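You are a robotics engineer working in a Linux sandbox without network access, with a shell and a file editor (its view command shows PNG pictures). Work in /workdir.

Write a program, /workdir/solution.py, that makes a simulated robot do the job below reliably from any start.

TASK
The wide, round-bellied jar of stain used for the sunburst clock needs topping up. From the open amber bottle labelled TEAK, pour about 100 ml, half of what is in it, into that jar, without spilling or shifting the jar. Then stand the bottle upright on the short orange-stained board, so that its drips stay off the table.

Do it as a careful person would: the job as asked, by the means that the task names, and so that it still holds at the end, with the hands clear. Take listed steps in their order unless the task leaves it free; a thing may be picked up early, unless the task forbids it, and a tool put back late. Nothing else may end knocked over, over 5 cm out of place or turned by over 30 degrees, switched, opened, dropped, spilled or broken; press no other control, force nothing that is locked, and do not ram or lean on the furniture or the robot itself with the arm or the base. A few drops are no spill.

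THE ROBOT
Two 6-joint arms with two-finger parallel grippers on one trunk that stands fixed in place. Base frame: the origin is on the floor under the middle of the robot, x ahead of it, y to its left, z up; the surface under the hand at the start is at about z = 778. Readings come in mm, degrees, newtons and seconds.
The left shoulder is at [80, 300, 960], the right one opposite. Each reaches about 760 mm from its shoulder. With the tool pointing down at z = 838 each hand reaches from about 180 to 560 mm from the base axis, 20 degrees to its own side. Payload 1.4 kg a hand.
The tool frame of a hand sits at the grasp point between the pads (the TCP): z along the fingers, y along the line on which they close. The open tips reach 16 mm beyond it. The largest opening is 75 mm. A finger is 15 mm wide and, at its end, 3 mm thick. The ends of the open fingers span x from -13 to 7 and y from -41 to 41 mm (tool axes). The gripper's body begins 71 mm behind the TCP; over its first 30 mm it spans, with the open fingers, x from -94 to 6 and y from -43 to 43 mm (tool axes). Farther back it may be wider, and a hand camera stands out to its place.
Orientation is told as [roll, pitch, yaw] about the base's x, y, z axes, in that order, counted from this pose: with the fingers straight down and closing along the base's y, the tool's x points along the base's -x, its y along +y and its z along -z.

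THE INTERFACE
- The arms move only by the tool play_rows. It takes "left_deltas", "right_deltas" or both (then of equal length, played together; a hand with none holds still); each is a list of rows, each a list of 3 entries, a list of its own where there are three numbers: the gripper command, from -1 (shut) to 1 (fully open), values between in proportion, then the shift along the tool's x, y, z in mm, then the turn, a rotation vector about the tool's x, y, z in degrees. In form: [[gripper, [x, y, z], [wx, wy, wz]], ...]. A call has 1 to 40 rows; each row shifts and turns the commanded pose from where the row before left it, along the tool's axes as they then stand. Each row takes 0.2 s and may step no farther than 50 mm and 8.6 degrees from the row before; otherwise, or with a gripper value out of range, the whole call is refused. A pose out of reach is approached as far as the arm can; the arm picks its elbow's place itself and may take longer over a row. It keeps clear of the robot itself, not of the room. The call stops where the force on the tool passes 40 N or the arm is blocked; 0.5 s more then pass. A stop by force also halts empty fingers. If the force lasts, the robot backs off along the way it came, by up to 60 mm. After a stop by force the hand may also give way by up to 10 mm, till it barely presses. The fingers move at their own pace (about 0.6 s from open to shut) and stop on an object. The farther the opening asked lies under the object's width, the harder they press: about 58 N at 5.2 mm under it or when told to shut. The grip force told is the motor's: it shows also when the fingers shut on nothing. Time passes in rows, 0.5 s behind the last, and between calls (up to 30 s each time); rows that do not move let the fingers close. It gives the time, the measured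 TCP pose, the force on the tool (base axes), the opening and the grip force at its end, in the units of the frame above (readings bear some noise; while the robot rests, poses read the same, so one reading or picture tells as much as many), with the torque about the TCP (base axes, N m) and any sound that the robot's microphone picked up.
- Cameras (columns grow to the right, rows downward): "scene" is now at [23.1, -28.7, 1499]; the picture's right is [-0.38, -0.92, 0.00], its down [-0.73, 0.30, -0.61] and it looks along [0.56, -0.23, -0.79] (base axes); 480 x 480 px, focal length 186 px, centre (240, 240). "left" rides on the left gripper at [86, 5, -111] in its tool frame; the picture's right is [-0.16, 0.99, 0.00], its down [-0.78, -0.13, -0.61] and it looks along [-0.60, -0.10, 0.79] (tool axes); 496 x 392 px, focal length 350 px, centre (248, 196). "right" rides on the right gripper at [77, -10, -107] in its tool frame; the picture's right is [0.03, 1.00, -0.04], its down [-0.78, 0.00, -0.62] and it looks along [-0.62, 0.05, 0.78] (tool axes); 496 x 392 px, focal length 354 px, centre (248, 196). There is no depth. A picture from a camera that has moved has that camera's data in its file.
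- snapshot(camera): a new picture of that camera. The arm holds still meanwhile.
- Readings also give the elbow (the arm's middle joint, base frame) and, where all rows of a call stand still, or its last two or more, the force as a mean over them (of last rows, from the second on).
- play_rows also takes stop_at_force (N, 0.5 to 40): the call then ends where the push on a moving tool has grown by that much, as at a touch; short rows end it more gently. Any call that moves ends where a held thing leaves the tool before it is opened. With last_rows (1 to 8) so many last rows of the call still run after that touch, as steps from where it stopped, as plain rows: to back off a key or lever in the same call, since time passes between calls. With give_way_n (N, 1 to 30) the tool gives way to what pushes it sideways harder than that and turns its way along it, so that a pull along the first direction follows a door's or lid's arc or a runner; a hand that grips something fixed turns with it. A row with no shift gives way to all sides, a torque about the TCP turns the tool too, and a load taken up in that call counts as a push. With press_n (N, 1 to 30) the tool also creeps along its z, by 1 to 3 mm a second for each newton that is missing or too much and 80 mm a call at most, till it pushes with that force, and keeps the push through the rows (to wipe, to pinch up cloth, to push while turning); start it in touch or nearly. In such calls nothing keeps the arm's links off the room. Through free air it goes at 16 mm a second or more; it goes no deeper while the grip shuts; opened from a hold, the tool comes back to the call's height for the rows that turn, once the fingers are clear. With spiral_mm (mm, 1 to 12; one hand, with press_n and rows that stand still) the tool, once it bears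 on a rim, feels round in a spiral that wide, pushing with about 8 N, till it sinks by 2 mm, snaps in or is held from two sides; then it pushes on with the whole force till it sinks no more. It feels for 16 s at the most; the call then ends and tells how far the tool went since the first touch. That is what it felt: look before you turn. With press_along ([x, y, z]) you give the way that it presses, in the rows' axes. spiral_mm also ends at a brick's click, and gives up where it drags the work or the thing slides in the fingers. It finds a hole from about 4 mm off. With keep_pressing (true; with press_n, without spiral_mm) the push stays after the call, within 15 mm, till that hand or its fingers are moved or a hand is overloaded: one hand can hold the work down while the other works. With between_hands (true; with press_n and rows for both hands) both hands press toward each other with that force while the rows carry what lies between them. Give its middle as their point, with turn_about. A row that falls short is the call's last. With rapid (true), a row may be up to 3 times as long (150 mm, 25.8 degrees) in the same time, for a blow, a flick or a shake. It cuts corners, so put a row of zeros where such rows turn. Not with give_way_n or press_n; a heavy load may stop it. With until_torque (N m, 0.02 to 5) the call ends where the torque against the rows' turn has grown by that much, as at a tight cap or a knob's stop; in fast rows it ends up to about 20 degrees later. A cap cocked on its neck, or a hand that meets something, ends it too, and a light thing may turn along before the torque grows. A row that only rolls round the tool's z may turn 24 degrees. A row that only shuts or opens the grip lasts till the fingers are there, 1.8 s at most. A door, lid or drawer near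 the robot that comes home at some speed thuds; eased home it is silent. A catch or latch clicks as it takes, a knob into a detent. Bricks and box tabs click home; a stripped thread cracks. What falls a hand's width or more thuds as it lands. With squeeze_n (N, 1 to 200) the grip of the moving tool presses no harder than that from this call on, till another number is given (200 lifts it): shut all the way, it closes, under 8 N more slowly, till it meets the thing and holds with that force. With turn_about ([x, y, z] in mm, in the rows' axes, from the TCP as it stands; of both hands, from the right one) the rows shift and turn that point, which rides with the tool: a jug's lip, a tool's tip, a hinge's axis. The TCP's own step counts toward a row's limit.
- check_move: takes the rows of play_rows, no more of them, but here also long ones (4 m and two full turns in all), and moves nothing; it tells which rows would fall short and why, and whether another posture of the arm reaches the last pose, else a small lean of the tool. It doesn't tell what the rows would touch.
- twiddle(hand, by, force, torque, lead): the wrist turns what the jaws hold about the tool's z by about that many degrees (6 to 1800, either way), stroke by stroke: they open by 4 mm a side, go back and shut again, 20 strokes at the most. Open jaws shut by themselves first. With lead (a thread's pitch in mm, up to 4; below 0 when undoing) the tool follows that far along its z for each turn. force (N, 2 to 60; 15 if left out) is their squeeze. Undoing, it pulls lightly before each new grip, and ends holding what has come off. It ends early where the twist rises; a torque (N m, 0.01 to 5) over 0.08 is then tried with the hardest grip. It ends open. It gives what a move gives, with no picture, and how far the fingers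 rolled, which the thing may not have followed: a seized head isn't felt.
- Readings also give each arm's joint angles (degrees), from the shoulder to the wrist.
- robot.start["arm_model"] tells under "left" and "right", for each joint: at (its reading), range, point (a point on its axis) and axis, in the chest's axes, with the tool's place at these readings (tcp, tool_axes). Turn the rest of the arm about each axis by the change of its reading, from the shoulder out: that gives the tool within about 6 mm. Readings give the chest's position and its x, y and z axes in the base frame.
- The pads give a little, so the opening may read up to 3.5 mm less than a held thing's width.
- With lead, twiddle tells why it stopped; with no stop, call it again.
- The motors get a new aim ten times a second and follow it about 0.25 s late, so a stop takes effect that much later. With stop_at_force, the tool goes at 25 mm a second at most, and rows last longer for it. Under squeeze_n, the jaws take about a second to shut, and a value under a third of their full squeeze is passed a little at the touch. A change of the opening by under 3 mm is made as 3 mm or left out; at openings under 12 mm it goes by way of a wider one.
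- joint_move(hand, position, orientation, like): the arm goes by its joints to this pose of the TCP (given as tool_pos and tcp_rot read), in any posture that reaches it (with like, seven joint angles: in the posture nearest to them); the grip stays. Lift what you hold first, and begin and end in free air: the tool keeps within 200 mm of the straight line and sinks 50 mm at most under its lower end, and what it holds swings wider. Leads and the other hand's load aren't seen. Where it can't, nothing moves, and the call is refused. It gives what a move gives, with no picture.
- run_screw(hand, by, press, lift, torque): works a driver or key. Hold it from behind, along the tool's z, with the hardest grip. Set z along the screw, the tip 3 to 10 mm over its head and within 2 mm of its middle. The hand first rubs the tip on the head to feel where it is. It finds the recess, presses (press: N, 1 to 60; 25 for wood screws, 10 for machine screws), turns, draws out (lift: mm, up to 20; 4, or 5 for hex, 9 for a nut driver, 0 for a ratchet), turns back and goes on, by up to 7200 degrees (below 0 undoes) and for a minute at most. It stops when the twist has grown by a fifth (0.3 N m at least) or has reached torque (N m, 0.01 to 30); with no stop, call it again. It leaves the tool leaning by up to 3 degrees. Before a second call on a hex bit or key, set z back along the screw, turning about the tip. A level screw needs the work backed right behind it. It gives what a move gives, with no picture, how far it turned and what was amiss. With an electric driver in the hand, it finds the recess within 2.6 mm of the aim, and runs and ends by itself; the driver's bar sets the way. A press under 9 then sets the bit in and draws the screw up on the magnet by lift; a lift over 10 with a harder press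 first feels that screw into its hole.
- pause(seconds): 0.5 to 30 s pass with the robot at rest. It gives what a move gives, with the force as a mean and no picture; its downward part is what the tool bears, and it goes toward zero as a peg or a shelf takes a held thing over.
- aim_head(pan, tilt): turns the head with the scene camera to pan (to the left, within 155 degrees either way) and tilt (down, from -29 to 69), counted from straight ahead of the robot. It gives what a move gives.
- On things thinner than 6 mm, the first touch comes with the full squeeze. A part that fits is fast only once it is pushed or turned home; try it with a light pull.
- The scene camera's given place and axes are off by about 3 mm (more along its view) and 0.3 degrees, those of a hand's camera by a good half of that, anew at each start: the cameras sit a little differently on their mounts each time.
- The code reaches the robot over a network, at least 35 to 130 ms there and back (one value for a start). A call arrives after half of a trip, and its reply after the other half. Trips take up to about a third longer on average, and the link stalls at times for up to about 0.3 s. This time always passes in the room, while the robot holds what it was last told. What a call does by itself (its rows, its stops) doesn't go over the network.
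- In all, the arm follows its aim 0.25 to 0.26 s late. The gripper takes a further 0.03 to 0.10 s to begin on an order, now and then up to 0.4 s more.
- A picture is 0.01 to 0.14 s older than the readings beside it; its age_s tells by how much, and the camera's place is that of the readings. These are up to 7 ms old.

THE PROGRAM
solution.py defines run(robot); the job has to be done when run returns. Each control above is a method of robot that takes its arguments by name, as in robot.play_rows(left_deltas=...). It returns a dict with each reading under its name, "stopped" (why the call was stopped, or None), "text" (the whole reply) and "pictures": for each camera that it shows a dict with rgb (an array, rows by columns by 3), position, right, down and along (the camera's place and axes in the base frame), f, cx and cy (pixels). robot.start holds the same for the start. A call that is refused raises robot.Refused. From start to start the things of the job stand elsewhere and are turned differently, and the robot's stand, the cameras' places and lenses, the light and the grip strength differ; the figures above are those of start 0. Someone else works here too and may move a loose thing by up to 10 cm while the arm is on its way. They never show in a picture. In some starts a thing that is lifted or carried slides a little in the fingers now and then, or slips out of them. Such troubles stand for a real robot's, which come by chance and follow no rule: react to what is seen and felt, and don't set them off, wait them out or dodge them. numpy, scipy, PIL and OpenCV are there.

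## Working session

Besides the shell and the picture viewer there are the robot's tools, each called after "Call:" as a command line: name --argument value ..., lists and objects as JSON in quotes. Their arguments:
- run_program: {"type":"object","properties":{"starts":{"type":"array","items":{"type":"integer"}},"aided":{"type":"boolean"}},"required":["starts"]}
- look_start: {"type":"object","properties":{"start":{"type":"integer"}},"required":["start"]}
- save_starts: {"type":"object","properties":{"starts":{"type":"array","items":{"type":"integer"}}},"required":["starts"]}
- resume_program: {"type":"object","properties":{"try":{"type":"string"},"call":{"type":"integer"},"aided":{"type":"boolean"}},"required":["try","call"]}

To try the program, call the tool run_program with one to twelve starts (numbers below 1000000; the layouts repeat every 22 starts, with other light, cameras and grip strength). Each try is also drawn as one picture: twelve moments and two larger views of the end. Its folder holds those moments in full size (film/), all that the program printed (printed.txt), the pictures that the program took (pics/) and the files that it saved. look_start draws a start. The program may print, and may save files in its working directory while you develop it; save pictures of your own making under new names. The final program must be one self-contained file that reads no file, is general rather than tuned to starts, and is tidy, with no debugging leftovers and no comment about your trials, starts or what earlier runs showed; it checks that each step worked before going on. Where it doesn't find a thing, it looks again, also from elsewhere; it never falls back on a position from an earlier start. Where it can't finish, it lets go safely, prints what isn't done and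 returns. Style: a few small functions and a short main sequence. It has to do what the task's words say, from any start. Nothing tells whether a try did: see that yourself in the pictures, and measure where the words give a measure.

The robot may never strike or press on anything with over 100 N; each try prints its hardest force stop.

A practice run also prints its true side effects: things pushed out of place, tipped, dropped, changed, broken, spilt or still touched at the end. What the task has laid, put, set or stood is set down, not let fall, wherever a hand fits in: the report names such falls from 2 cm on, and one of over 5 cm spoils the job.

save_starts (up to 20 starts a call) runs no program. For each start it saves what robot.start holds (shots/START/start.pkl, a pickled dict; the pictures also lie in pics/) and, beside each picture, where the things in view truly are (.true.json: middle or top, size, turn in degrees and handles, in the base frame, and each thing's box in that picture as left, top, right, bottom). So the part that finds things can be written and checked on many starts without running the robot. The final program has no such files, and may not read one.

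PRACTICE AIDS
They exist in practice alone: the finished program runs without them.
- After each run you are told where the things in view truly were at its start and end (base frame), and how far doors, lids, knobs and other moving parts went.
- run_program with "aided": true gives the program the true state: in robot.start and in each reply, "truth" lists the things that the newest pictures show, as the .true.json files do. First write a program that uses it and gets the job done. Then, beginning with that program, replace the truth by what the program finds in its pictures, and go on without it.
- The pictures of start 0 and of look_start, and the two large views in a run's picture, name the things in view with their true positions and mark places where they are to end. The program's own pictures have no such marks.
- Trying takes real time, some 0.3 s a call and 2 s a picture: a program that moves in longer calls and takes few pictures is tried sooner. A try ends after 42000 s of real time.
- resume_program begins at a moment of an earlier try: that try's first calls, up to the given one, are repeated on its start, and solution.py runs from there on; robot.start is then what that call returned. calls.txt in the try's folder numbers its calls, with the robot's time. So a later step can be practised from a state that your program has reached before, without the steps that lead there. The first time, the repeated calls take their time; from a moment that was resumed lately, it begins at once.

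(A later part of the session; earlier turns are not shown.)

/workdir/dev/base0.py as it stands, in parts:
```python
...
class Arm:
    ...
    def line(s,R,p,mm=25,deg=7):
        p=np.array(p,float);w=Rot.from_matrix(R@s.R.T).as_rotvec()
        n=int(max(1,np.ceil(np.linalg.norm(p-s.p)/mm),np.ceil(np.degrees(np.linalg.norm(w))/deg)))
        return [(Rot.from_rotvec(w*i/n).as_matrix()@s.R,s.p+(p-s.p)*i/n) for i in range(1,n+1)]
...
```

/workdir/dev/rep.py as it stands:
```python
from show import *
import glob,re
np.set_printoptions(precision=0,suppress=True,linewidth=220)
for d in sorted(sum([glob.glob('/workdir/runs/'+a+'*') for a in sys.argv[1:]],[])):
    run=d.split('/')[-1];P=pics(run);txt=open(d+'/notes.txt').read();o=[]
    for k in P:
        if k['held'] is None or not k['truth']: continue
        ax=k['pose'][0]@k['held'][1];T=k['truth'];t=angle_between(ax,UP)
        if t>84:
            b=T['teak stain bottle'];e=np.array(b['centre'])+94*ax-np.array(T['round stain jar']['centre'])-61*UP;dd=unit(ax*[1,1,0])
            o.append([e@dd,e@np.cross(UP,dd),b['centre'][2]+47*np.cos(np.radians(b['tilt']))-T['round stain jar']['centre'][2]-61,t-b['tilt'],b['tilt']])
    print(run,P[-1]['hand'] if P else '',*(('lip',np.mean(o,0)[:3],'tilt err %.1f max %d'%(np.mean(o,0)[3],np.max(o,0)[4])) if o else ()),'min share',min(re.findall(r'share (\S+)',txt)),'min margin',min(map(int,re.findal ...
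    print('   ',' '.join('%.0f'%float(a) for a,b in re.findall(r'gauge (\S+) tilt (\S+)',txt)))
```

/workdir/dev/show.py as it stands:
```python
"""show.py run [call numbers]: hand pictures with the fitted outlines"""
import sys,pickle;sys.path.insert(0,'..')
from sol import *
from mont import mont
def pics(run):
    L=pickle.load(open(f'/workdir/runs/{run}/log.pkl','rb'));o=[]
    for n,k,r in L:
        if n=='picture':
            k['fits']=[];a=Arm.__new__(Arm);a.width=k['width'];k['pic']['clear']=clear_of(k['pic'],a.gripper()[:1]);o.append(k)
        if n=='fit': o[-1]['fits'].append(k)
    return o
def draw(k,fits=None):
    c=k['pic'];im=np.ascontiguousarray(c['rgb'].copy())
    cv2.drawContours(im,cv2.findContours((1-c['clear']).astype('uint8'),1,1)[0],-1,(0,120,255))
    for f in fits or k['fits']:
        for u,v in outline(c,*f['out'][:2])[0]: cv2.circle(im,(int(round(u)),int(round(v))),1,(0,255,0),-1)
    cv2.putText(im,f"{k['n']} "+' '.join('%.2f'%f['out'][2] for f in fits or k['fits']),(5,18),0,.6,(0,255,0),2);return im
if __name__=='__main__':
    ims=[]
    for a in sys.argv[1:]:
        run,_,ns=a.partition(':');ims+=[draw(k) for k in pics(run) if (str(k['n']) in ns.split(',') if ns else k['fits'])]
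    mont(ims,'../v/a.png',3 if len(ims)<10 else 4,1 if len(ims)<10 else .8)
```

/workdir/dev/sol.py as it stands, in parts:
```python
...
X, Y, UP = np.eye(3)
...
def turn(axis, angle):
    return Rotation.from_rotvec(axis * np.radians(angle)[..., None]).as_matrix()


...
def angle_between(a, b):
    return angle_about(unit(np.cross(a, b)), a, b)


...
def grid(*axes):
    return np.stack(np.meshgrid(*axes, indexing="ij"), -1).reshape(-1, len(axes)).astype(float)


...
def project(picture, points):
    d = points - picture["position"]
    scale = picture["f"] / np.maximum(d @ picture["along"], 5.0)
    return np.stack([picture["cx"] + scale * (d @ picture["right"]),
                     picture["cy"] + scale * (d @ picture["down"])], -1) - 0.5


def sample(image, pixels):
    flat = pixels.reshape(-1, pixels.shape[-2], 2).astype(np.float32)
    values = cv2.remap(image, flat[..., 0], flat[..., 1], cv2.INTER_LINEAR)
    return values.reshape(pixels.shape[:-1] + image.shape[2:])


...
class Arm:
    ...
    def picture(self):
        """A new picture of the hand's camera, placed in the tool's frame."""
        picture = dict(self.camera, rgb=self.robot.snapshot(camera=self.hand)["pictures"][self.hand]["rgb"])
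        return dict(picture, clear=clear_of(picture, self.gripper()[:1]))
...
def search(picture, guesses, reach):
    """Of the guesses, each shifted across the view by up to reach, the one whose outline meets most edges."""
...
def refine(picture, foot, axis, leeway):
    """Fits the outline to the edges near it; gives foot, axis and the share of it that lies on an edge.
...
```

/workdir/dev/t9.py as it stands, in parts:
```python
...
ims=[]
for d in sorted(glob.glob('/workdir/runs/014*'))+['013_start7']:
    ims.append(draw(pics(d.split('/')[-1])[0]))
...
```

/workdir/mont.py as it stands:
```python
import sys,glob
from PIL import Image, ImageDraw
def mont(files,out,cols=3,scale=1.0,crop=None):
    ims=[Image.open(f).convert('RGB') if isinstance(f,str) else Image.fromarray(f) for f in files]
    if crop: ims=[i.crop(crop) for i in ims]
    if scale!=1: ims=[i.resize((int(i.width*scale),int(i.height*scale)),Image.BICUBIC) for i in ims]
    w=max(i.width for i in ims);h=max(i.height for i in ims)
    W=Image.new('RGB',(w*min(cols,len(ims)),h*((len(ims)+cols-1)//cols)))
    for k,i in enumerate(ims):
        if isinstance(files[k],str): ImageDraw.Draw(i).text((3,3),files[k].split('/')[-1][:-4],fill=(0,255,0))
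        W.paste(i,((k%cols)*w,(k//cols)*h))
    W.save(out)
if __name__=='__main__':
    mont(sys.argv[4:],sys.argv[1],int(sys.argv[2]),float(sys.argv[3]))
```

Call:
run_program --starts '[6,9,4,10,11,13,15,21]' --aided true

```text
start 6: the program ran to its end; ended at 329 s after 192 calls; force stops 0; side effects: none; picture: runs/015_start6/film.png
truly, at the start (base frame, mm): teak stain bottle middle [32.0, -716.0, 879.0], turned 16.0 degrees; round stain jar middle [139.0, -892.0, 846.0], turned -78.0 degrees; stained sample board middle [256.0, -649.0, 793.0], turned 92.0 degrees
truly, at the end (base frame, mm): teak stain bottle middle [19.0, -698.0, 879.0], turned 10.0 degrees; round stain jar middle [140.0, -892.0, 846.0], turned -78.0 degrees; stained sample board middle [256.0, -649.0, 793.0], turned 92.0 degrees; lid middle [-149.0, -635.0, 793.0], turned -168.0 degrees; red jar lid middle [-9.0, -858.0, 792.0], turned -144.0 degrees; pencilled offcut middle [-164.0, -885.0, 794.0], turned -76.0 degrees; wide wax brush middle [-260.0, -909.0, 790.0], turned -76.0 degrees; pine trial board middle [-9.0, -1047.0, 793.0], turned -162.0 degrees
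Trying again: the hand's camera does not show the bottle where it should be.
Trying again: the hand's camera does not show the bottle where it should be.
Trying again: the hand's camera does not show the bottle where it should be.
Trying again: the hand's camera does not show the bottle where it should be.
Trying again: the hand's camera does not show the bottle where it should be.
Trying again: the hand's camera does not show the bottle where it should be.
Trying again: the hand's camera does not show the bottle where it should be.
Not done: standing the bottle on the board, as the hand's camera does not show the bottle where it should be.

start 9: the program ran to its end; ended at 148 s after 125 calls; force stops 0; side effects: none; picture: runs/015_start9/film.png
truly, at the start (base frame, mm): teak stain bottle middle [480.0, -217.0, 882.0], turned 107.0 degrees; round stain jar middle [673.0, 56.0, 850.0], turned -87.0 degrees; stained sample board middle [337.0, 64.0, 796.0], turned -108.0 degrees; lid middle [361.0, -218.0, 796.0], turned -77.0 degrees; red stain brush middle [721.0, 297.0, 816.0], turned 2.0 degrees; pencilled offcut middle [630.0, -310.0, 797.0], turned -1.0 degrees; red jar lid middle [612.0, -182.0, 795.0], turned -52.0 degrees; wide wax brush middle [651.0, -394.0, 793.0], turned -6.0 degrees; stained batten middle [791.0, 426.0, 793.0], turned -87.0 degrees; sunburst wall clock middle [825.0, 464.0, 805.0], turned -87.0 degrees
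truly, at the end (base frame, mm): teak stain bottle middle [331.0, 65.0, 898.0], turned 179.0 degrees; round stain jar middle [673.0, 56.0, 849.0], turned -87.0 degrees; stained sample board middle [337.0, 64.0, 796.0], turned -108.0 degrees
truly, parts that move: red setting wheel turns from 0 (shut) to 360 (open) degrees: -0 at the start, -0 to -0 on the way, -0 at the end
Trying again: the cameras disagree about where the bottle stands.
Poured 100 of 194 ml; the bottle stands on the board.

start 4: the program ran to its end; ended at 139 s after 112 calls; force stops 0; side effects: none; picture: runs/015_start4/film.png
truly, at the start (base frame, mm): teak stain bottle middle [254.0, -116.0, 870.0], turned -119.0 degrees; round stain jar middle [655.0, 24.0, 837.0], turned -92.0 degrees; stained sample board middle [379.0, -1.0, 784.0], turned -79.0 degrees; lid middle [347.0, -304.0, 784.0], turned -69.0 degrees; pencilled offcut middle [561.0, -338.0, 785.0], turned 4.0 degrees; red jar lid middle [584.0, -204.0, 783.0], turned -143.0 degrees; wide wax brush middle [592.0, -437.0, 781.0], turned -4.0 degrees; blue stain brush middle [560.0, -501.0, 781.0], turned -2.0 degrees; red stain brush middle [724.0, 260.0, 803.0], turned -3.0 degrees; stirring stick middle [612.0, -551.0, 778.0], turned -2.0 degrees; pine trial board middle [721.0, -216.0, 784.0], turned -80.0 degrees; sanding block middle [756.0, -391.0, 791.0], turned -88.0 degrees; stained batten middle [806.0, 382.0, 781.0], turned -92.0 degrees; sunburst wall clock middle [842.0, 418.0, 793.0], turned -92.0 degrees; wax tin lid middle [771.0, -513.0, 800.0], turned -78.0 degrees
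truly, at the end (base frame, mm): teak stain bottle middle [385.0, -7.0, 886.0], turned -107.0 degrees; round stain jar middle [655.0, 24.0, 837.0], turned -92.0 degrees; stained sample board middle [379.0, -1.0, 784.0], turned -79.0 degrees
Poured 103 of 199 ml; the bottle stands on the board.

start 10: the program ran to its end; ended at 131 s after 108 calls; force stops 0; side effects: none; picture: runs/015_start10/film.png
truly, at the start (base frame, mm): teak stain bottle middle [371.0, -21.0, 869.0], turned -18.0 degrees; round stain jar middle [667.0, 76.0, 836.0], turned -84.0 degrees; stained sample board middle [321.0, 135.0, 783.0], turned 119.0 degrees; lid middle [449.0, -290.0, 783.0], turned -74.0 degrees; pencilled offcut middle [640.0, -307.0, 784.0], turned 10.0 degrees; red jar lid middle [603.0, -168.0, 782.0], turned -64.0 degrees; wide wax brush middle [672.0, -389.0, 780.0], turned 4.0 degrees; red stain brush middle [700.0, 320.0, 802.0], turned 5.0 degrees; pine trial board middle [722.0, -162.0, 783.0], turned -83.0 degrees; stirring stick middle [709.0, -499.0, 777.0], turned 6.0 degrees; stained batten middle [763.0, 452.0, 779.0], turned -84.0 degrees; sunburst wall clock middle [794.0, 493.0, 791.0], turned -84.0 degrees; upper newspaper sheet middle [826.0, 258.0, 775.0], its own corners [[456.0, 479.0, 775.0], [539.0, -65.0, 775.0], [1197.0, 36.0, 775.0], [1113.0, 580.0, 776.0]], 100% lying open; sanding block middle [835.0, -324.0, 790.0], turned -90.0 degrees
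truly, at the end (base frame, mm): teak stain bottle middle [325.0, 126.0, 885.0], turned -28.0 degrees; round stain jar middle [667.0, 76.0, 836.0], turned -84.0 degrees; stained sample board middle [321.0, 135.0, 783.0], turned 119.0 degrees
Poured 98 of 199 ml; the bottle stands on the board.

start 11: the program ran to its end; ended at 128 s after 107 calls; force stops 0; side effects: none; picture: runs/015_start11/film.png
truly, at the start (base frame, mm): teak stain bottle middle [339.0, -126.0, 882.0], turned 130.0 degrees; round stain jar middle [701.0, -31.0, 849.0], turned -95.0 degrees; stained sample board middle [417.0, 3.0, 796.0], turned 164.0 degrees; lid middle [374.0, -255.0, 796.0], turned -142.0 degrees; pencilled offcut middle [572.0, -382.0, 797.0], turned 27.0 degrees; red jar lid middle [630.0, -230.0, 795.0], turned -111.0 degrees; wide wax brush middle [615.0, -488.0, 793.0], turned -7.0 degrees; blue stain brush middle [610.0, -548.0, 793.0], turned -3.0 degrees; pine trial board middle [772.0, -272.0, 796.0], turned -84.0 degrees; red stain brush middle [781.0, 202.0, 816.0], turned -6.0 degrees; sanding block middle [812.0, -419.0, 803.0], turned -80.0 degrees
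truly, at the end (base frame, mm): teak stain bottle middle [425.0, -3.0, 898.0], turned 154.0 degrees; round stain jar middle [701.0, -31.0, 849.0], turned -95.0 degrees; stained sample board middle [417.0, 3.0, 796.0], turned 164.0 degrees
Poured 104 of 204 ml; the bottle stands on the board.

start 13: the program ran to its end; ended at 122 s after 106 calls; force stops 0; side effects: none; picture: runs/015_start13/film.png
truly, at the start (base frame, mm): teak stain bottle middle [522.0, -182.0, 865.0], turned 71.0 degrees; round stain jar middle [712.0, 42.0, 832.0], turned -92.0 degrees; stained sample board middle [355.0, 90.0, 779.0], turned -139.0 degrees; lid middle [397.0, -199.0, 779.0], turned -102.0 degrees; pencilled offcut middle [596.0, -305.0, 780.0], turned 6.0 degrees; wide wax brush middle [631.0, -407.0, 776.0], turned 19.0 degrees; red jar lid middle [635.0, -155.0, 778.0], turned -118.0 degrees; blue stain brush middle [647.0, -479.0, 776.0], turned 0.0 degrees; stirring stick middle [669.0, -533.0, 773.0], turned -2.0 degrees; red stain brush middle [780.0, 279.0, 799.0], turned -3.0 degrees; sanding block middle [796.0, -365.0, 786.0], turned -84.0 degrees; pine trial board middle [799.0, -167.0, 779.0], turned -85.0 degrees
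truly, at the end (base frame, mm): teak stain bottle middle [356.0, 95.0, 881.0], turned 107.0 degrees; round stain jar middle [712.0, 42.0, 832.0], turned -92.0 degrees; stained sample board middle [355.0, 90.0, 779.0], turned -139.0 degrees
truly, parts that move: red setting wheel turns from 0 (shut) to 360 (open) degrees: -0 at the start, -0 to -0 on the way, -0 at the end
Poured 98 of 196 ml; the bottle stands on the board.

start 15: the program ran to its end; ended at 131 s after 109 calls; force stops 0; side effects: none; picture: runs/015_start15/film.png
truly, at the start (base frame, mm): teak stain bottle middle [385.0, -61.0, 872.0], turned -107.0 degrees; round stain jar middle [723.0, -57.0, 840.0], turned -7.0 degrees; stained sample board middle [382.0, 72.0, 786.0], turned -9.0 degrees; lid middle [416.0, -206.0, 786.0], turned -65.0 degrees; pencilled offcut middle [625.0, -361.0, 787.0], turned -1.0 degrees; red jar lid middle [674.0, -221.0, 785.0], turned -102.0 degrees; blue stain brush middle [654.0, -512.0, 783.0], turned -5.0 degrees; stirring stick middle [672.0, -567.0, 780.0], turned -7.0 degrees; pine trial board middle [805.0, -219.0, 786.0], turned -113.0 degrees; sanding block middle [817.0, -416.0, 793.0], turned -92.0 degrees
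truly, at the end (base frame, mm): teak stain bottle middle [380.0, 82.0, 888.0], turned -119.0 degrees; round stain jar middle [723.0, -57.0, 840.0], turned -7.0 degrees; stained sample board middle [382.0, 72.0, 786.0], turned -9.0 degrees
Poured 106 of 201 ml; the bottle stands on the board.

start 21: the program ran to its end; ended at 134 s after 109 calls; force stops 0; side effects: none; picture: runs/015_start21/film.png
truly, at the start (base frame, mm): teak stain bottle middle [462.0, -163.0, 868.0], turned -157.0 degrees; round stain jar middle [729.0, 9.0, 835.0], turned -89.0 degrees; stained sample board middle [408.0, 39.0, 782.0], turned 49.0 degrees; lid middle [431.0, -348.0, 782.0], turned -48.0 degrees; red jar lid middle [646.0, -214.0, 781.0], turned -108.0 degrees; pencilled offcut middle [694.0, -355.0, 783.0], turned 11.0 degrees; wide wax brush middle [666.0, -441.0, 779.0], turned 8.0 degrees; blue stain brush middle [694.0, -515.0, 779.0], turned 3.0 degrees; red stain brush middle [783.0, 249.0, 801.0], turned 0.0 degrees; stirring stick middle [700.0, -568.0, 776.0], turned 1.0 degrees
truly, at the end (base frame, mm): teak stain bottle middle [414.0, 39.0, 884.0], turned -169.0 degrees; round stain jar middle [729.0, 9.0, 835.0], turned -89.0 degrees; stained sample board middle [408.0, 39.0, 782.0], turned 49.0 degrees
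Poured 96 of 199 ml; the bottle stands on the board.
```

```bash
cd /workdir/dev && python3 rep.py 015; grep -v "^  side\|^  pour\|gauge" ../runs/015_start6/notes.txt | grep -B5 -A2 TROUBLE | cut -c1-130 | head -80
```

```text
015_start10 left lip [-15.  14.  80.] tilt err 0.7 max 94 min share 0.73 min margin 14
    249 190 202 200 199 199 200 199 200 196 190 186 180 172 165 155 144 132 121 109 101
015_start11 left lip [-16.  12.  86.] tilt err 0.4 max 94 min share 0.71 min margin 10
    210 208 206 201 199 199 199 203 201 199 190 184 177 171 158 147 137 129 121 108 100
015_start13 right lip [-14.  20.  78.] tilt err 0.7 max 94 min share 0.81 min margin 11
    192 195 199 197 195 196 194 195 196 194 192 186 172 156 156 150 141 131 119 108 98
015_start15 right lip [-11.  -7.  84.] tilt err 1.2 max 94 min share 0.64 min margin 14
    196 202 201 200 200 199 201 200 199 197 195 189 182 174 165 155 148 139 129 119 107 94
015_start21 left lip [-18.   8.  74.] tilt err 0.5 max 94 min share 0.73 min margin 10
    193 197 199 200 201 201 199 200 200 200 192 188 179 171 160 155 139 130 121 111 104
015_start4 left lip [-16.  -5.  91.] tilt err 1.4 max 94 min share 0.66 min margin 18
    191 198 202 201 188 198 199 200 198 201 201 195 189 184 175 166 158 147 136 128 113 104 97
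015_start6 right lip [-13.   0.  85.] tilt err -0.4 max 94 min share 0.25 min margin 19
    189 196 214 212 214 211 209 210 210 207 204 200 196 189 180 169 163 154 142 129 118 111
015_start9 right lip [-17.  -7.  81.] tilt err 0.9 max 93 min share 0.66 min margin 15
    185 194 193 198 189 189 191 190 188 186 184 177 171 165 157 149 137 126 117 103 94
  offsets [-0.5  0.6 -0.9 -0.9 -0.5  2.1] foot [  37.2 -714.9  785.7] true [32.0, -716.0, 879.0] 0
#27 t35 r 3 at [  38.8 -720.7  879.9] lag [-0.6 -0.1  0.3] w 60.4 m30 
  fit mid [ 2.  -2.6 -5.2] axis [  0. -19.] share 0.86
#29 t38 r 13 at [  40.4 -710.8  899.4] lag [  0.9  10.2 -20. ] w 59.2 m30 true [28.0, -700.0, 886.0] 4
  fit mid [10.8 -4.2 -3.6] axis [ -0.4 -24.8] share 0.45
TROUBLE the hand's camera does not show the bottle where it should be
#32 t44 r 17 at [  39.9 -717.8 1043.8] lag [  0.5   3.2 -24.2] w 59.2 m33 true [25.0, -711.0, 1029.0] 4
#33  spot jar None  true [139.0, -892.0, 846.0] 0
--
#36 t59 r 69 at [ 617.5 -207.8 1051.9] lag [ -6.4  -4.2 -19.9] w 59.2 m44 true [593.0, -208.0, 1047.0] 4
#38  spot jar [ 138.7 -896.9  778. ] score 0.95 true [139.0, -892.0, 846.0] 0
#40 t76 r 69 at [ 295.5 -805.5 1050.5] lag [ -0.    7.2 -17.4] w 58.4 m57 true [288.0, -789.0, 1040.0] 4
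#41  confirm jar 0.95 0.95 0.96
  fit mid [ 9.8 -1.9 -2.5] axis [  0.1 -28.7] share 0.46
TROUBLE the hand's camera does not show the bottle where it should be
#44 t78 r 3 at [ 293.6 -809.1 1043.6] lag [ -1.8   3.6 -21.9] w 58.4 m59 true [283.0, -794.0, 1032.0] 6
#45  spot jar [ 136.9 -896.3  778. ] score 0.96 true [139.0, -892.0, 846.0] 0
--
  fit mid [14.8  0.1 -7.2] axis [  0.  -25.7] share 0.52
#56 t96 r 2 at [ 227.3 -944.6  982.9] lag [  0.9   2.2 -23.3] w 58.4 m36 true [237.0, -931.0, 978.0] 82
  fit mid [16.2 -0.5 -8.6] axis [  0.1 -24.7] share 0.61
#58 t96 r 1 at [ 226.9 -944.8  983.9] lag [  0.4   2.  -23.6] w 58.4 m34 true [237.0, -931.0, 979.0] 83
  fit mid [17.  -0.8 -9.5] axis [  0.5 -23.5] share 0.46
TROUBLE the hand's camera does not show the bottle where it should be
#61 t100 r 7 at [ 224.4 -944.2  973.8] lag [  0.    2.6 -23.1] w 58.4 m36 true [234.0, -930.0, 965.0] 71
#62 t107 r 34 at [ 270.7 -834.5 1039.7] lag [ -1.6   2.3 -31.4] w 58.4 m44 true [261.0, -819.0, 1028.0] 1
--
#118 t166 r 64 at [ 613.8 -206.4 1054.2] lag [ -0.9  -4.1 -17.8] w 56.4 m52 true [569.0, -210.0, 1051.0] 12
#120  spot board [ 260.  -655.5  778. ] score 0.83 true [256.0, -649.0, 793.0] 0
#122 t179 r 56 at [ 287.6 -656.1 1075.5] lag [  2.3  -1.4 -10.3] w 56.4 m53 true [250.0, -642.0, 1066.0] 8
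#123  confirm board 0.83 0.00 0.00
  fit mid [ 26.2  -2.6 -10. ] axis [ -0.4 -27.9] share 0.27
TROUBLE the hand's camera does not show the bottle where it should be
#126 t182 r 4 at [ 284.  -653.9 1048.1] lag [ -1.3   0.8 -10.2] w 56.4 m53 true [245.0, -640.0, 1039.0] 8
#127  spot board None  true [256.0, -649.0, 793.0] 0
--
#130 t195 r 50 at [ 612.2 -206.3 1050.6] lag [-3.9 -2.6 -7.4] w 56.4 m55 true [568.0, -210.0, 1047.0] 11
#132  spot board [ 260.  -655.5  778. ] score 0.83 true [256.0, -649.0, 793.0] 0
#134 t208 r 56 at [ 290.8 -657.  1066.6] lag [ 2.3 -0.7 -8.8] w 56.4 m55 true [253.0, -642.0, 1058.0] 9
#135  confirm board 0.83 0.00 0.00
  fit mid [ 26.6  -2.8 -10.7] axis [ -0.5 -28.7] share 0.28
TROUBLE the hand's camera does not show the bottle where it should be
#138 t211 r 3 at [ 289.3 -654.4 1046.7] lag [  0.8   1.9 -10.1] w 56.4 m56 true [251.0, -640.0, 1038.0] 9
#139  spot board None  true [256.0, -649.0, 793.0] 0
--
#142 t223 r 49 at [ 610.9 -208.1 1049.9] lag [-3.2 -3.3 -8. ] w 56.4 m56 true [566.0, -213.0, 1046.0] 11
#144  spot board [ 260.  -655.8  778. ] score 0.83 true [256.0, -649.0, 793.0] 0
#146 t237 r 57 at [ 276.  -666.3 1065.7] lag [  3.3   1.2 -10.2] w 56.4 m53 true [265.0, -634.0, 1059.0] 11
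#147  confirm board 0.83 0.00 0.00
  fit mid [ 30.8  -3.2 -10.8] axis [ -0.4 -21. ] share 0.27
TROUBLE the hand's camera does not show the bottle where it should be
#150 t240 r 3 at [ 272.9 -666.2 1049.4] lag [ 0.3  1.3 -8.8] w 56.4 m52 true [261.0, -634.0, 1041.0] 9
#151  spot board None  true [256.0, -649.0, 793.0] 0
--
#154 t252 r 51 at [ 611.3 -209.  1047.2] lag [-3.3 -4.8 -9.5] w 56.4 m52 true [566.0, -213.0, 1043.0] 10
#156  spot board [ 260.  -655.5  778. ] score 0.85 true [256.0, -649.0, 793.0] 0
#158 t266 r 55 at [ 289.2 -654.3 1068.6] lag [ 1.3 -0.3 -8.8] w 56.4 m54 true [252.0, -640.0, 1059.0] 8
#159  confirm board 0.85 0.00 0.00
  fit mid [ 27.5  -3.3 -11. ] axis [ -0.7 -27.3] share 0.25
TROUBLE the hand's camera does not show the bottle where it should be
#162 t269 r 3 at [ 287.8 -653.4 1048.2] lag [-0.   0.7 -8.6] w 56.4 m54 true [249.0, -639.0, 1040.0] 9
#163  spot board None  true [256.0, -649.0, 793.0] 0
--
#166 t280 r 49 at [ 612.2 -207.  1046.9] lag [-2.7 -3.4 -9.6] w 56.4 m55 true [567.0, -211.0, 1043.0] 11
#168  spot board [ 260.  -655.8  778. ] score 0.82 true [256.0, -649.0, 793.0] 0
#170 t294 r 58 at [ 274.9 -667.3 1069.3] lag [ 2.8  0.1 -8.2] w 56.4 m53 true [264.0, -635.0, 1062.0] 10
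#171  confirm board 0.82 0.00 0.00
  fit mid [ 16.1  -4.8 -19.5] axis [ -1.1 -18.1] share 0.46
TROUBLE the hand's camera does not show the bottle where it should be
#174 t297 r 3 at [ 271.5 -666.7 1046.3] lag [-0.6  0.7 -9.9] w 56.4 m52 true [259.0, -635.0, 1039.0] 9
#176 t309 r 51 at [  49.9 -730.3 1068.6] lag [ 2.   3.  -8.4] w 56.4 m47 true [27.0, -705.0, 1054.0] 9
```

```bash
cd /workdir/dev && python3 - <<'E'
from show import *
P=pics('015_start6');print([(k['n'],k['width'],round(k['fits'][-1]['out'][2],2)) for k in P])
E
python3 show.py 015_start6:28,30,42,57,59,124,136,148,172
```

```text
[(12, 75.2, np.float64(0.8)), (15, 75.2, np.float64(0.94)), (18, 75.2, np.float64(0.96)), (21, 75.2, np.float64(0.91)), (26, 75.2, np.float64(0.82)), (28, 60.4, np.float64(0.86)), (30, 59.2, np.float64(0.45)), (42, 58.4, np.float64(0.46)), (48, 58.4, np.float64(0.53)), (51, 58.4, np.float64(0.54)), (55, 58.4, np.float64(0.52)), (57, 58.4, np.float64(0.61)), (59, 58.4, np.float64(0.46)), (66, 58.4, np.float64(0.63)), (69, 58.4, np.float64(0.66)), (72, 58.4, np.float64(0.68)), (74, 58.4, np.float64(0.7)), (76, 58.4, np.float64(0.61)), (78, 58.4, np.float64(0.59)), (80, 58.4, np.float64(0.6)), (83, 58.4, np.float64(0.6)), (85, 58.4, np.float64(0.66)), (87, 58.4, np.float64(0.59)), (89, 58.4, np.float64(0.65)), (91, 58.4, np.float64(0.6)), (93, 58.4, np.float64(0.61)), (95, 58.4, np.float64(0.59)), (97, 58.4, np.float64(0.59)), (99, 58.4, np.float64(0.65)), (101, 58.4, np.float64(0.6)), (103, 58.4, np.float64(0.62)), (105, 58.4, np.float64(0.57)), (107, 58.4, np.float64(0.61)), (109, 58.4, np.float64(0.58)), (112, 58.4, np.float64(0.63)), (124, 56.4, np.float64(0.27)), (136, 56.4, np.float64(0.28)), (148, 56.4, np.float64(0.27)), (160, 56.4, np.float64(0.25)), (172, 56.4, np.float64(0.46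))]
```

View /workdir/v/a.png

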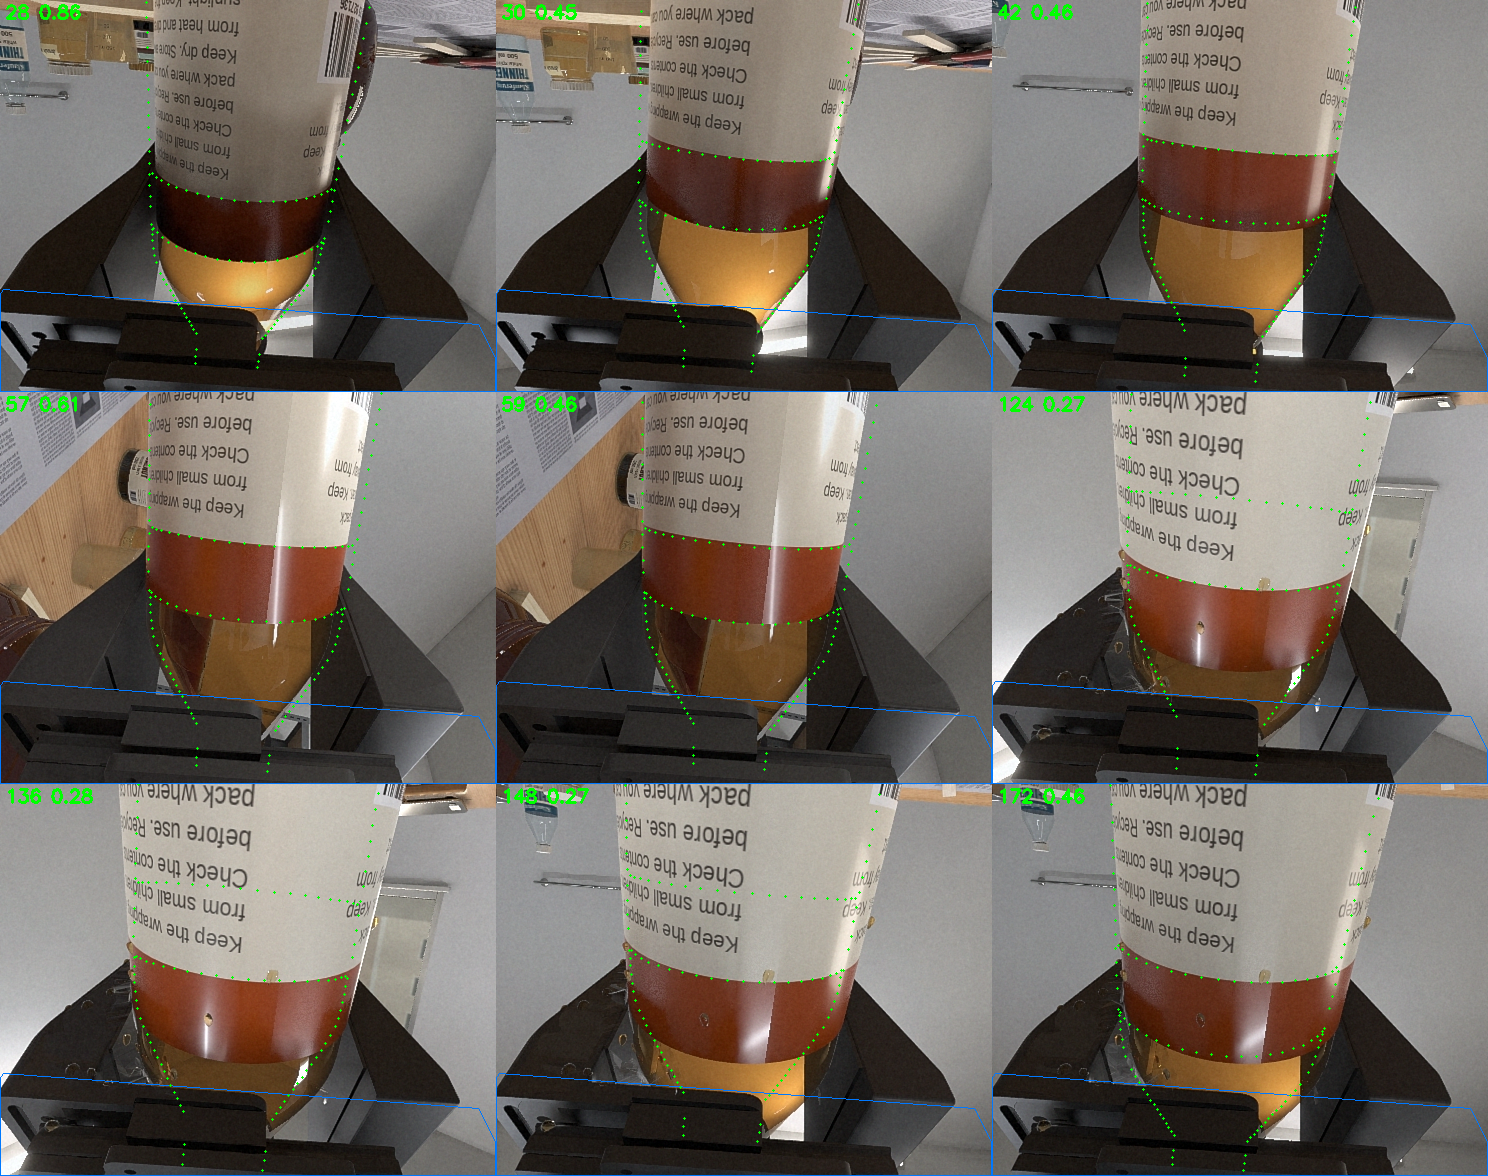

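```bash
cd /workdir/dev && cat > t19.py <<'E'
from show import *
import time
np.set_printoptions(precision=1,suppress=True,linewidth=200)
P={k['n']:k for k in pics('015_start6')}
ax=turn(Y,-20.)@-X
def sq(picture,sy,sz=1):
    scale=np.array([1,sy,sz]);return dict(picture, position=picture["position"] / scale,**{key: picture[key] * scale for key in ("right", "down", "along")})
ims=[]
for n in (28,30,42,57,112,124):
    k=P[n];tr=(np.array(k['truth']['teak stain bottle']['centre'])-k['pose'][1])@k['pose'][0];print(n,k['width'],(k['width']+2.3)/66.4,'true in tool',tr);best=None
    for sy in (.85,.88,.91,.94,.97,1):
        p=sq(k['pic'],sy)
        G=[(np.array([x,0,z])-94*(R@ax),R@ax) for R in turn(Y,np.r_[-20:21:4]) for x in range(-5,31,5) for z in range(-30,10,3)]
        f,a,s=refine(p,*search(p,G,3),[3,1,3,.5,3,.5]);print('   ',sy,f+94*a,np.degrees(np.arcsin(a[1:])),'%.2f'%s)
        if best is None or s>best[2]: best=(f,a,s);bp=p
    ims.append(draw(dict(k,pic=bp),[{'out':best}]))
mont(ims,'../v/a.png',3)
E
time python3 t19.py
```

```text
28 60.4 0.9442771084337348 true in tool [ 3.1 -6.8 -6. ]
    0.85 [ 10.2  -3.  -12.9] [  0.1 -16.7] 0.48
    0.88 [  7.6  -2.8 -10.4] [  0.1 -17.5] 0.54
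    0.91 [ 5.  -2.8 -7.9] [  0.  -18.1] 0.67
    0.94 [ 2.3 -2.6 -5.4] [  0.  -18.9] 0.86
    0.97 [-0.2 -2.5 -3.3] [  0.  -19.7] 0.72
    1 [-4.1 -2.2 -0.1] [ -0.4 -21.2] 0.56
30 59.2 0.9262048192771084 true in tool [17.7 -8.2 -8.3]
    0.85 [11.9 -2.8 -7.1] [ -0.9 -27. ] 0.53
    0.88 [ 18.1  -3.  -10.7] [ -0.8 -21.7] 0.48
    0.91 [16.6 -2.6 -9.2] [ -1.  -22.4] 0.45
    0.94 [15.5 -2.3 -7.6] [ -1.4 -22.2] 0.87
    0.97 [13.1 -2.1 -5.1] [ -1.4 -23.3] 0.61
    1 [10.3 -2.1 -2.4] [ -1.  -24.6] 0.58
42 58.4 0.9141566265060239 true in tool [ 15.9  -7.  -11.6]
    0.85 [ 16.3  -3.3 -12. ] [ -0.5 -28.5] 0.55
    0.88 [ 16.9  -4.2 -11.3] [ -0.8 -26.6] 0.57
    0.91 [ 19.8  -2.6 -13.5] [ -0.5 -24.4] 0.63
    0.94 [ 17.7  -2.5 -11.2] [ -0.5 -25.3] 0.88
    0.97 [15.6 -2.3 -9. ] [ -0.5 -26.3] 0.59
    1 [13.2 -2.4 -6.5] [ -0.3 -27.5] 0.49
57 58.4 0.9141566265060239 true in tool [ 10.7  -4.4 -13. ]
    0.85 [ 19.4  -0.2 -12.6] [ -0.3 -24. ] 0.53
    0.88 [ 18.9  -0.7 -11.4] [  0.3 -23.5] 0.65
    0.91 [ 19.8  -2.6 -13.5] [ -0.4 -24.2] 0.61
    0.94 [ 17.8  -2.5 -11.3] [ -0.5 -25.2] 0.84
    0.97 [15.8 -2.3 -9.2] [ -0.4 -26.1] 0.58
    1 [13.7 -2.3 -6.9] [ -0.4 -27.1] 0.54
112 58.4 0.9141566265060239 true in tool [ 11.3  -3.8 -12.8]
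    0.85 [ 19.3   0.  -12.2] [ -0.1 -23.8] 0.52
    0.88 [ 20.8  -1.8 -14. ] [  0.1 -23.2] 0.60
    0.91 [ 19.9  -2.5 -13.6] [ -0.4 -24.3] 0.60
    0.94 [ 17.9  -2.5 -11.4] [ -0.5 -25.3] 0.84
    0.97 [15.9 -2.4 -9.2] [ -0.5 -26.1] 0.66
    1 [13.8 -2.2 -6.9] [ -0.4 -27. ] 0.63
124 56.4 0.8840361445783131 true in tool [ 24.4  -8.  -32.3]
    0.85 [ 29.4  -2.8 -32.7] [  0.  -15.4] 0.51
    0.88 [ 27.8  -2.7 -30.4] [ -0.  -14.9] 0.72
    0.91 [ 26.1  -2.6 -28.3] [ -0.  -14.8] 0.68
    0.94 [ 24.1  -2.5 -26.2] [ -0.1 -15.2] 0.85
    0.97 [ 21.9  -2.3 -24.4] [ -0.1 -16.2] 0.59
    1 [ 20.2  -2.3 -22.5] [ -0.2 -16.4] 0.51
real	0m24.358s
user	0m24.334s
sys	0m0.220s
```

View /workdir/v/a.png

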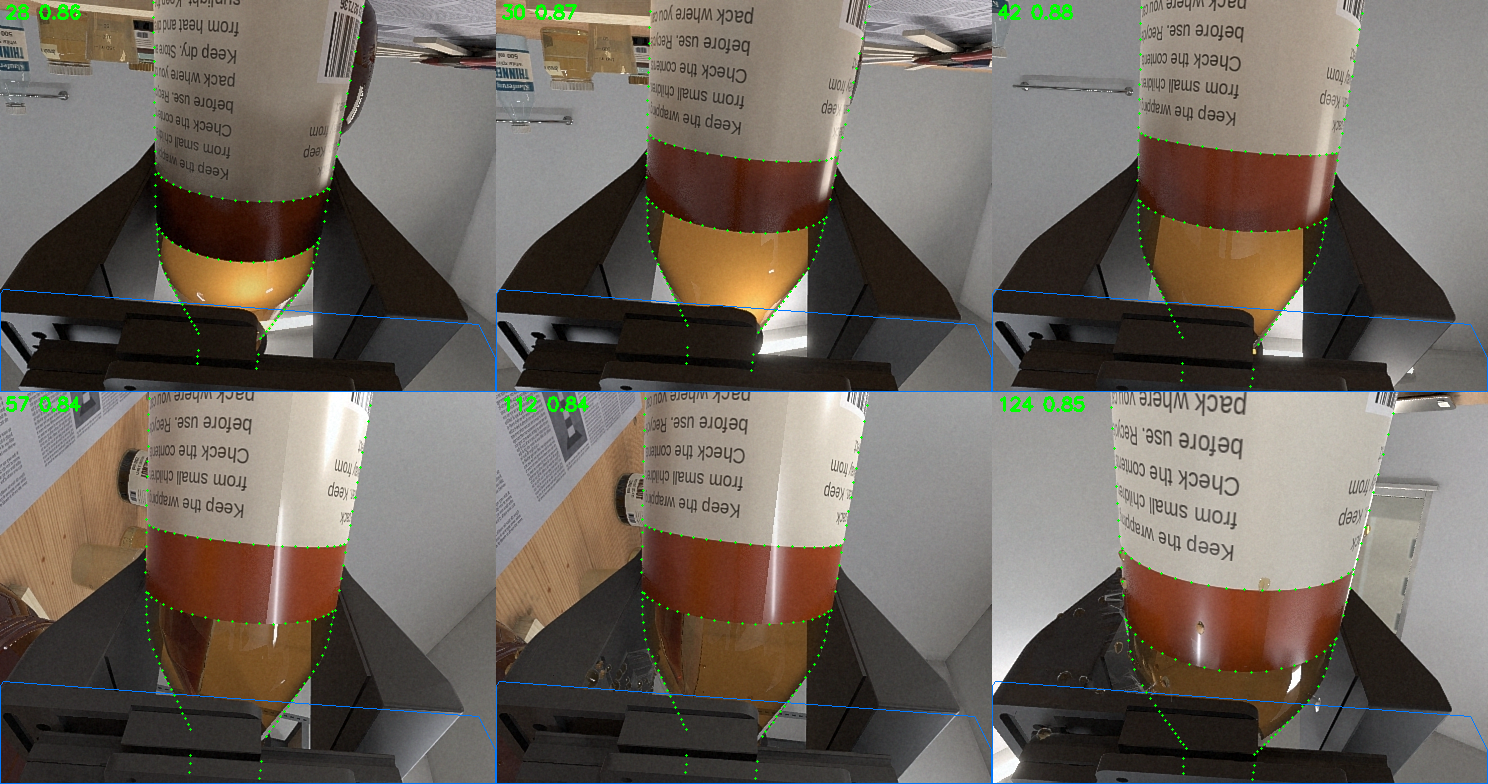

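```bash
cd /workdir/dev && cat > t20.py <<'E'
from show import *
import glob
np.set_printoptions(precision=0,suppress=True,linewidth=200)
ims=[]
for d in sorted(glob.glob('/workdir/runs/015*'))+['014_start4','013_start7']:
    run=d.split('/')[-1];P=pics(run);T=[i for i,k in enumerate(P) if k['held'] and angle_between(k['pose'][0]@k['held'][1],UP)>80]
    k=P[T[-1]];print(run,'lip',k['held'][0]+188*k['held'][1]);im=P[T[-1]+1]['pic']['rgb'][130:].copy();cv2.putText(im,run,(5,18),0,.6,(0,255,0),2);ims.append(im)
# finger plane rectified
k=pics('015_start10')[0];c=k['pic']
for sgn in (1,-1):
    g=grid(np.r_[25:-80:-.4],np.r_[-130:30:.4]);pts=np.c_[g[:,1],0*g[:,0]+sgn*38,g[:,0]].reshape(-1,400,3)
    im=np.ascontiguousarray(np.clip((sample(c['rgb'].astype(np.float32),project(c,pts))/255)**.5*255,0,255).astype('uint8'))
    for x in range(-120,30,20): cv2.line(im,(int((x+130)/.4),0),(int((x+130)/.4),300),(0,160,0),1);cv2.putText(im,str(x),(int((x+130)/.4),10),0,.35,(255,255,0))
    for z in range(20,-80,-20): cv2.line(im,(0,int((25-z)/.4)),(400,int((25-z)/.4)),(0,160,0),1);cv2.putText(im,str(z),(0,int((25-z)/.4)+12),0,.35,(255,255,0))
    ims.append(im)
mont(ims,'../v/a.png',3)
E
python3 t20.py
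```

```text
015_start10 lip [-87.  -4. -37.]
015_start11 lip [-86.   0. -36.]
015_start13 lip [-88.  -2. -34.]
015_start15 lip [-87.   1. -36.]
015_start21 lip [-88.  -3. -36.]
015_start4 lip [-67.  -1. -38.]
015_start6 lip [-66.  -3. -52.]
015_start9 lip [-82.   1. -42.]
014_start4 lip [-69.  -1. -46.]
013_start7 lip [-76.   2. -49.]
```

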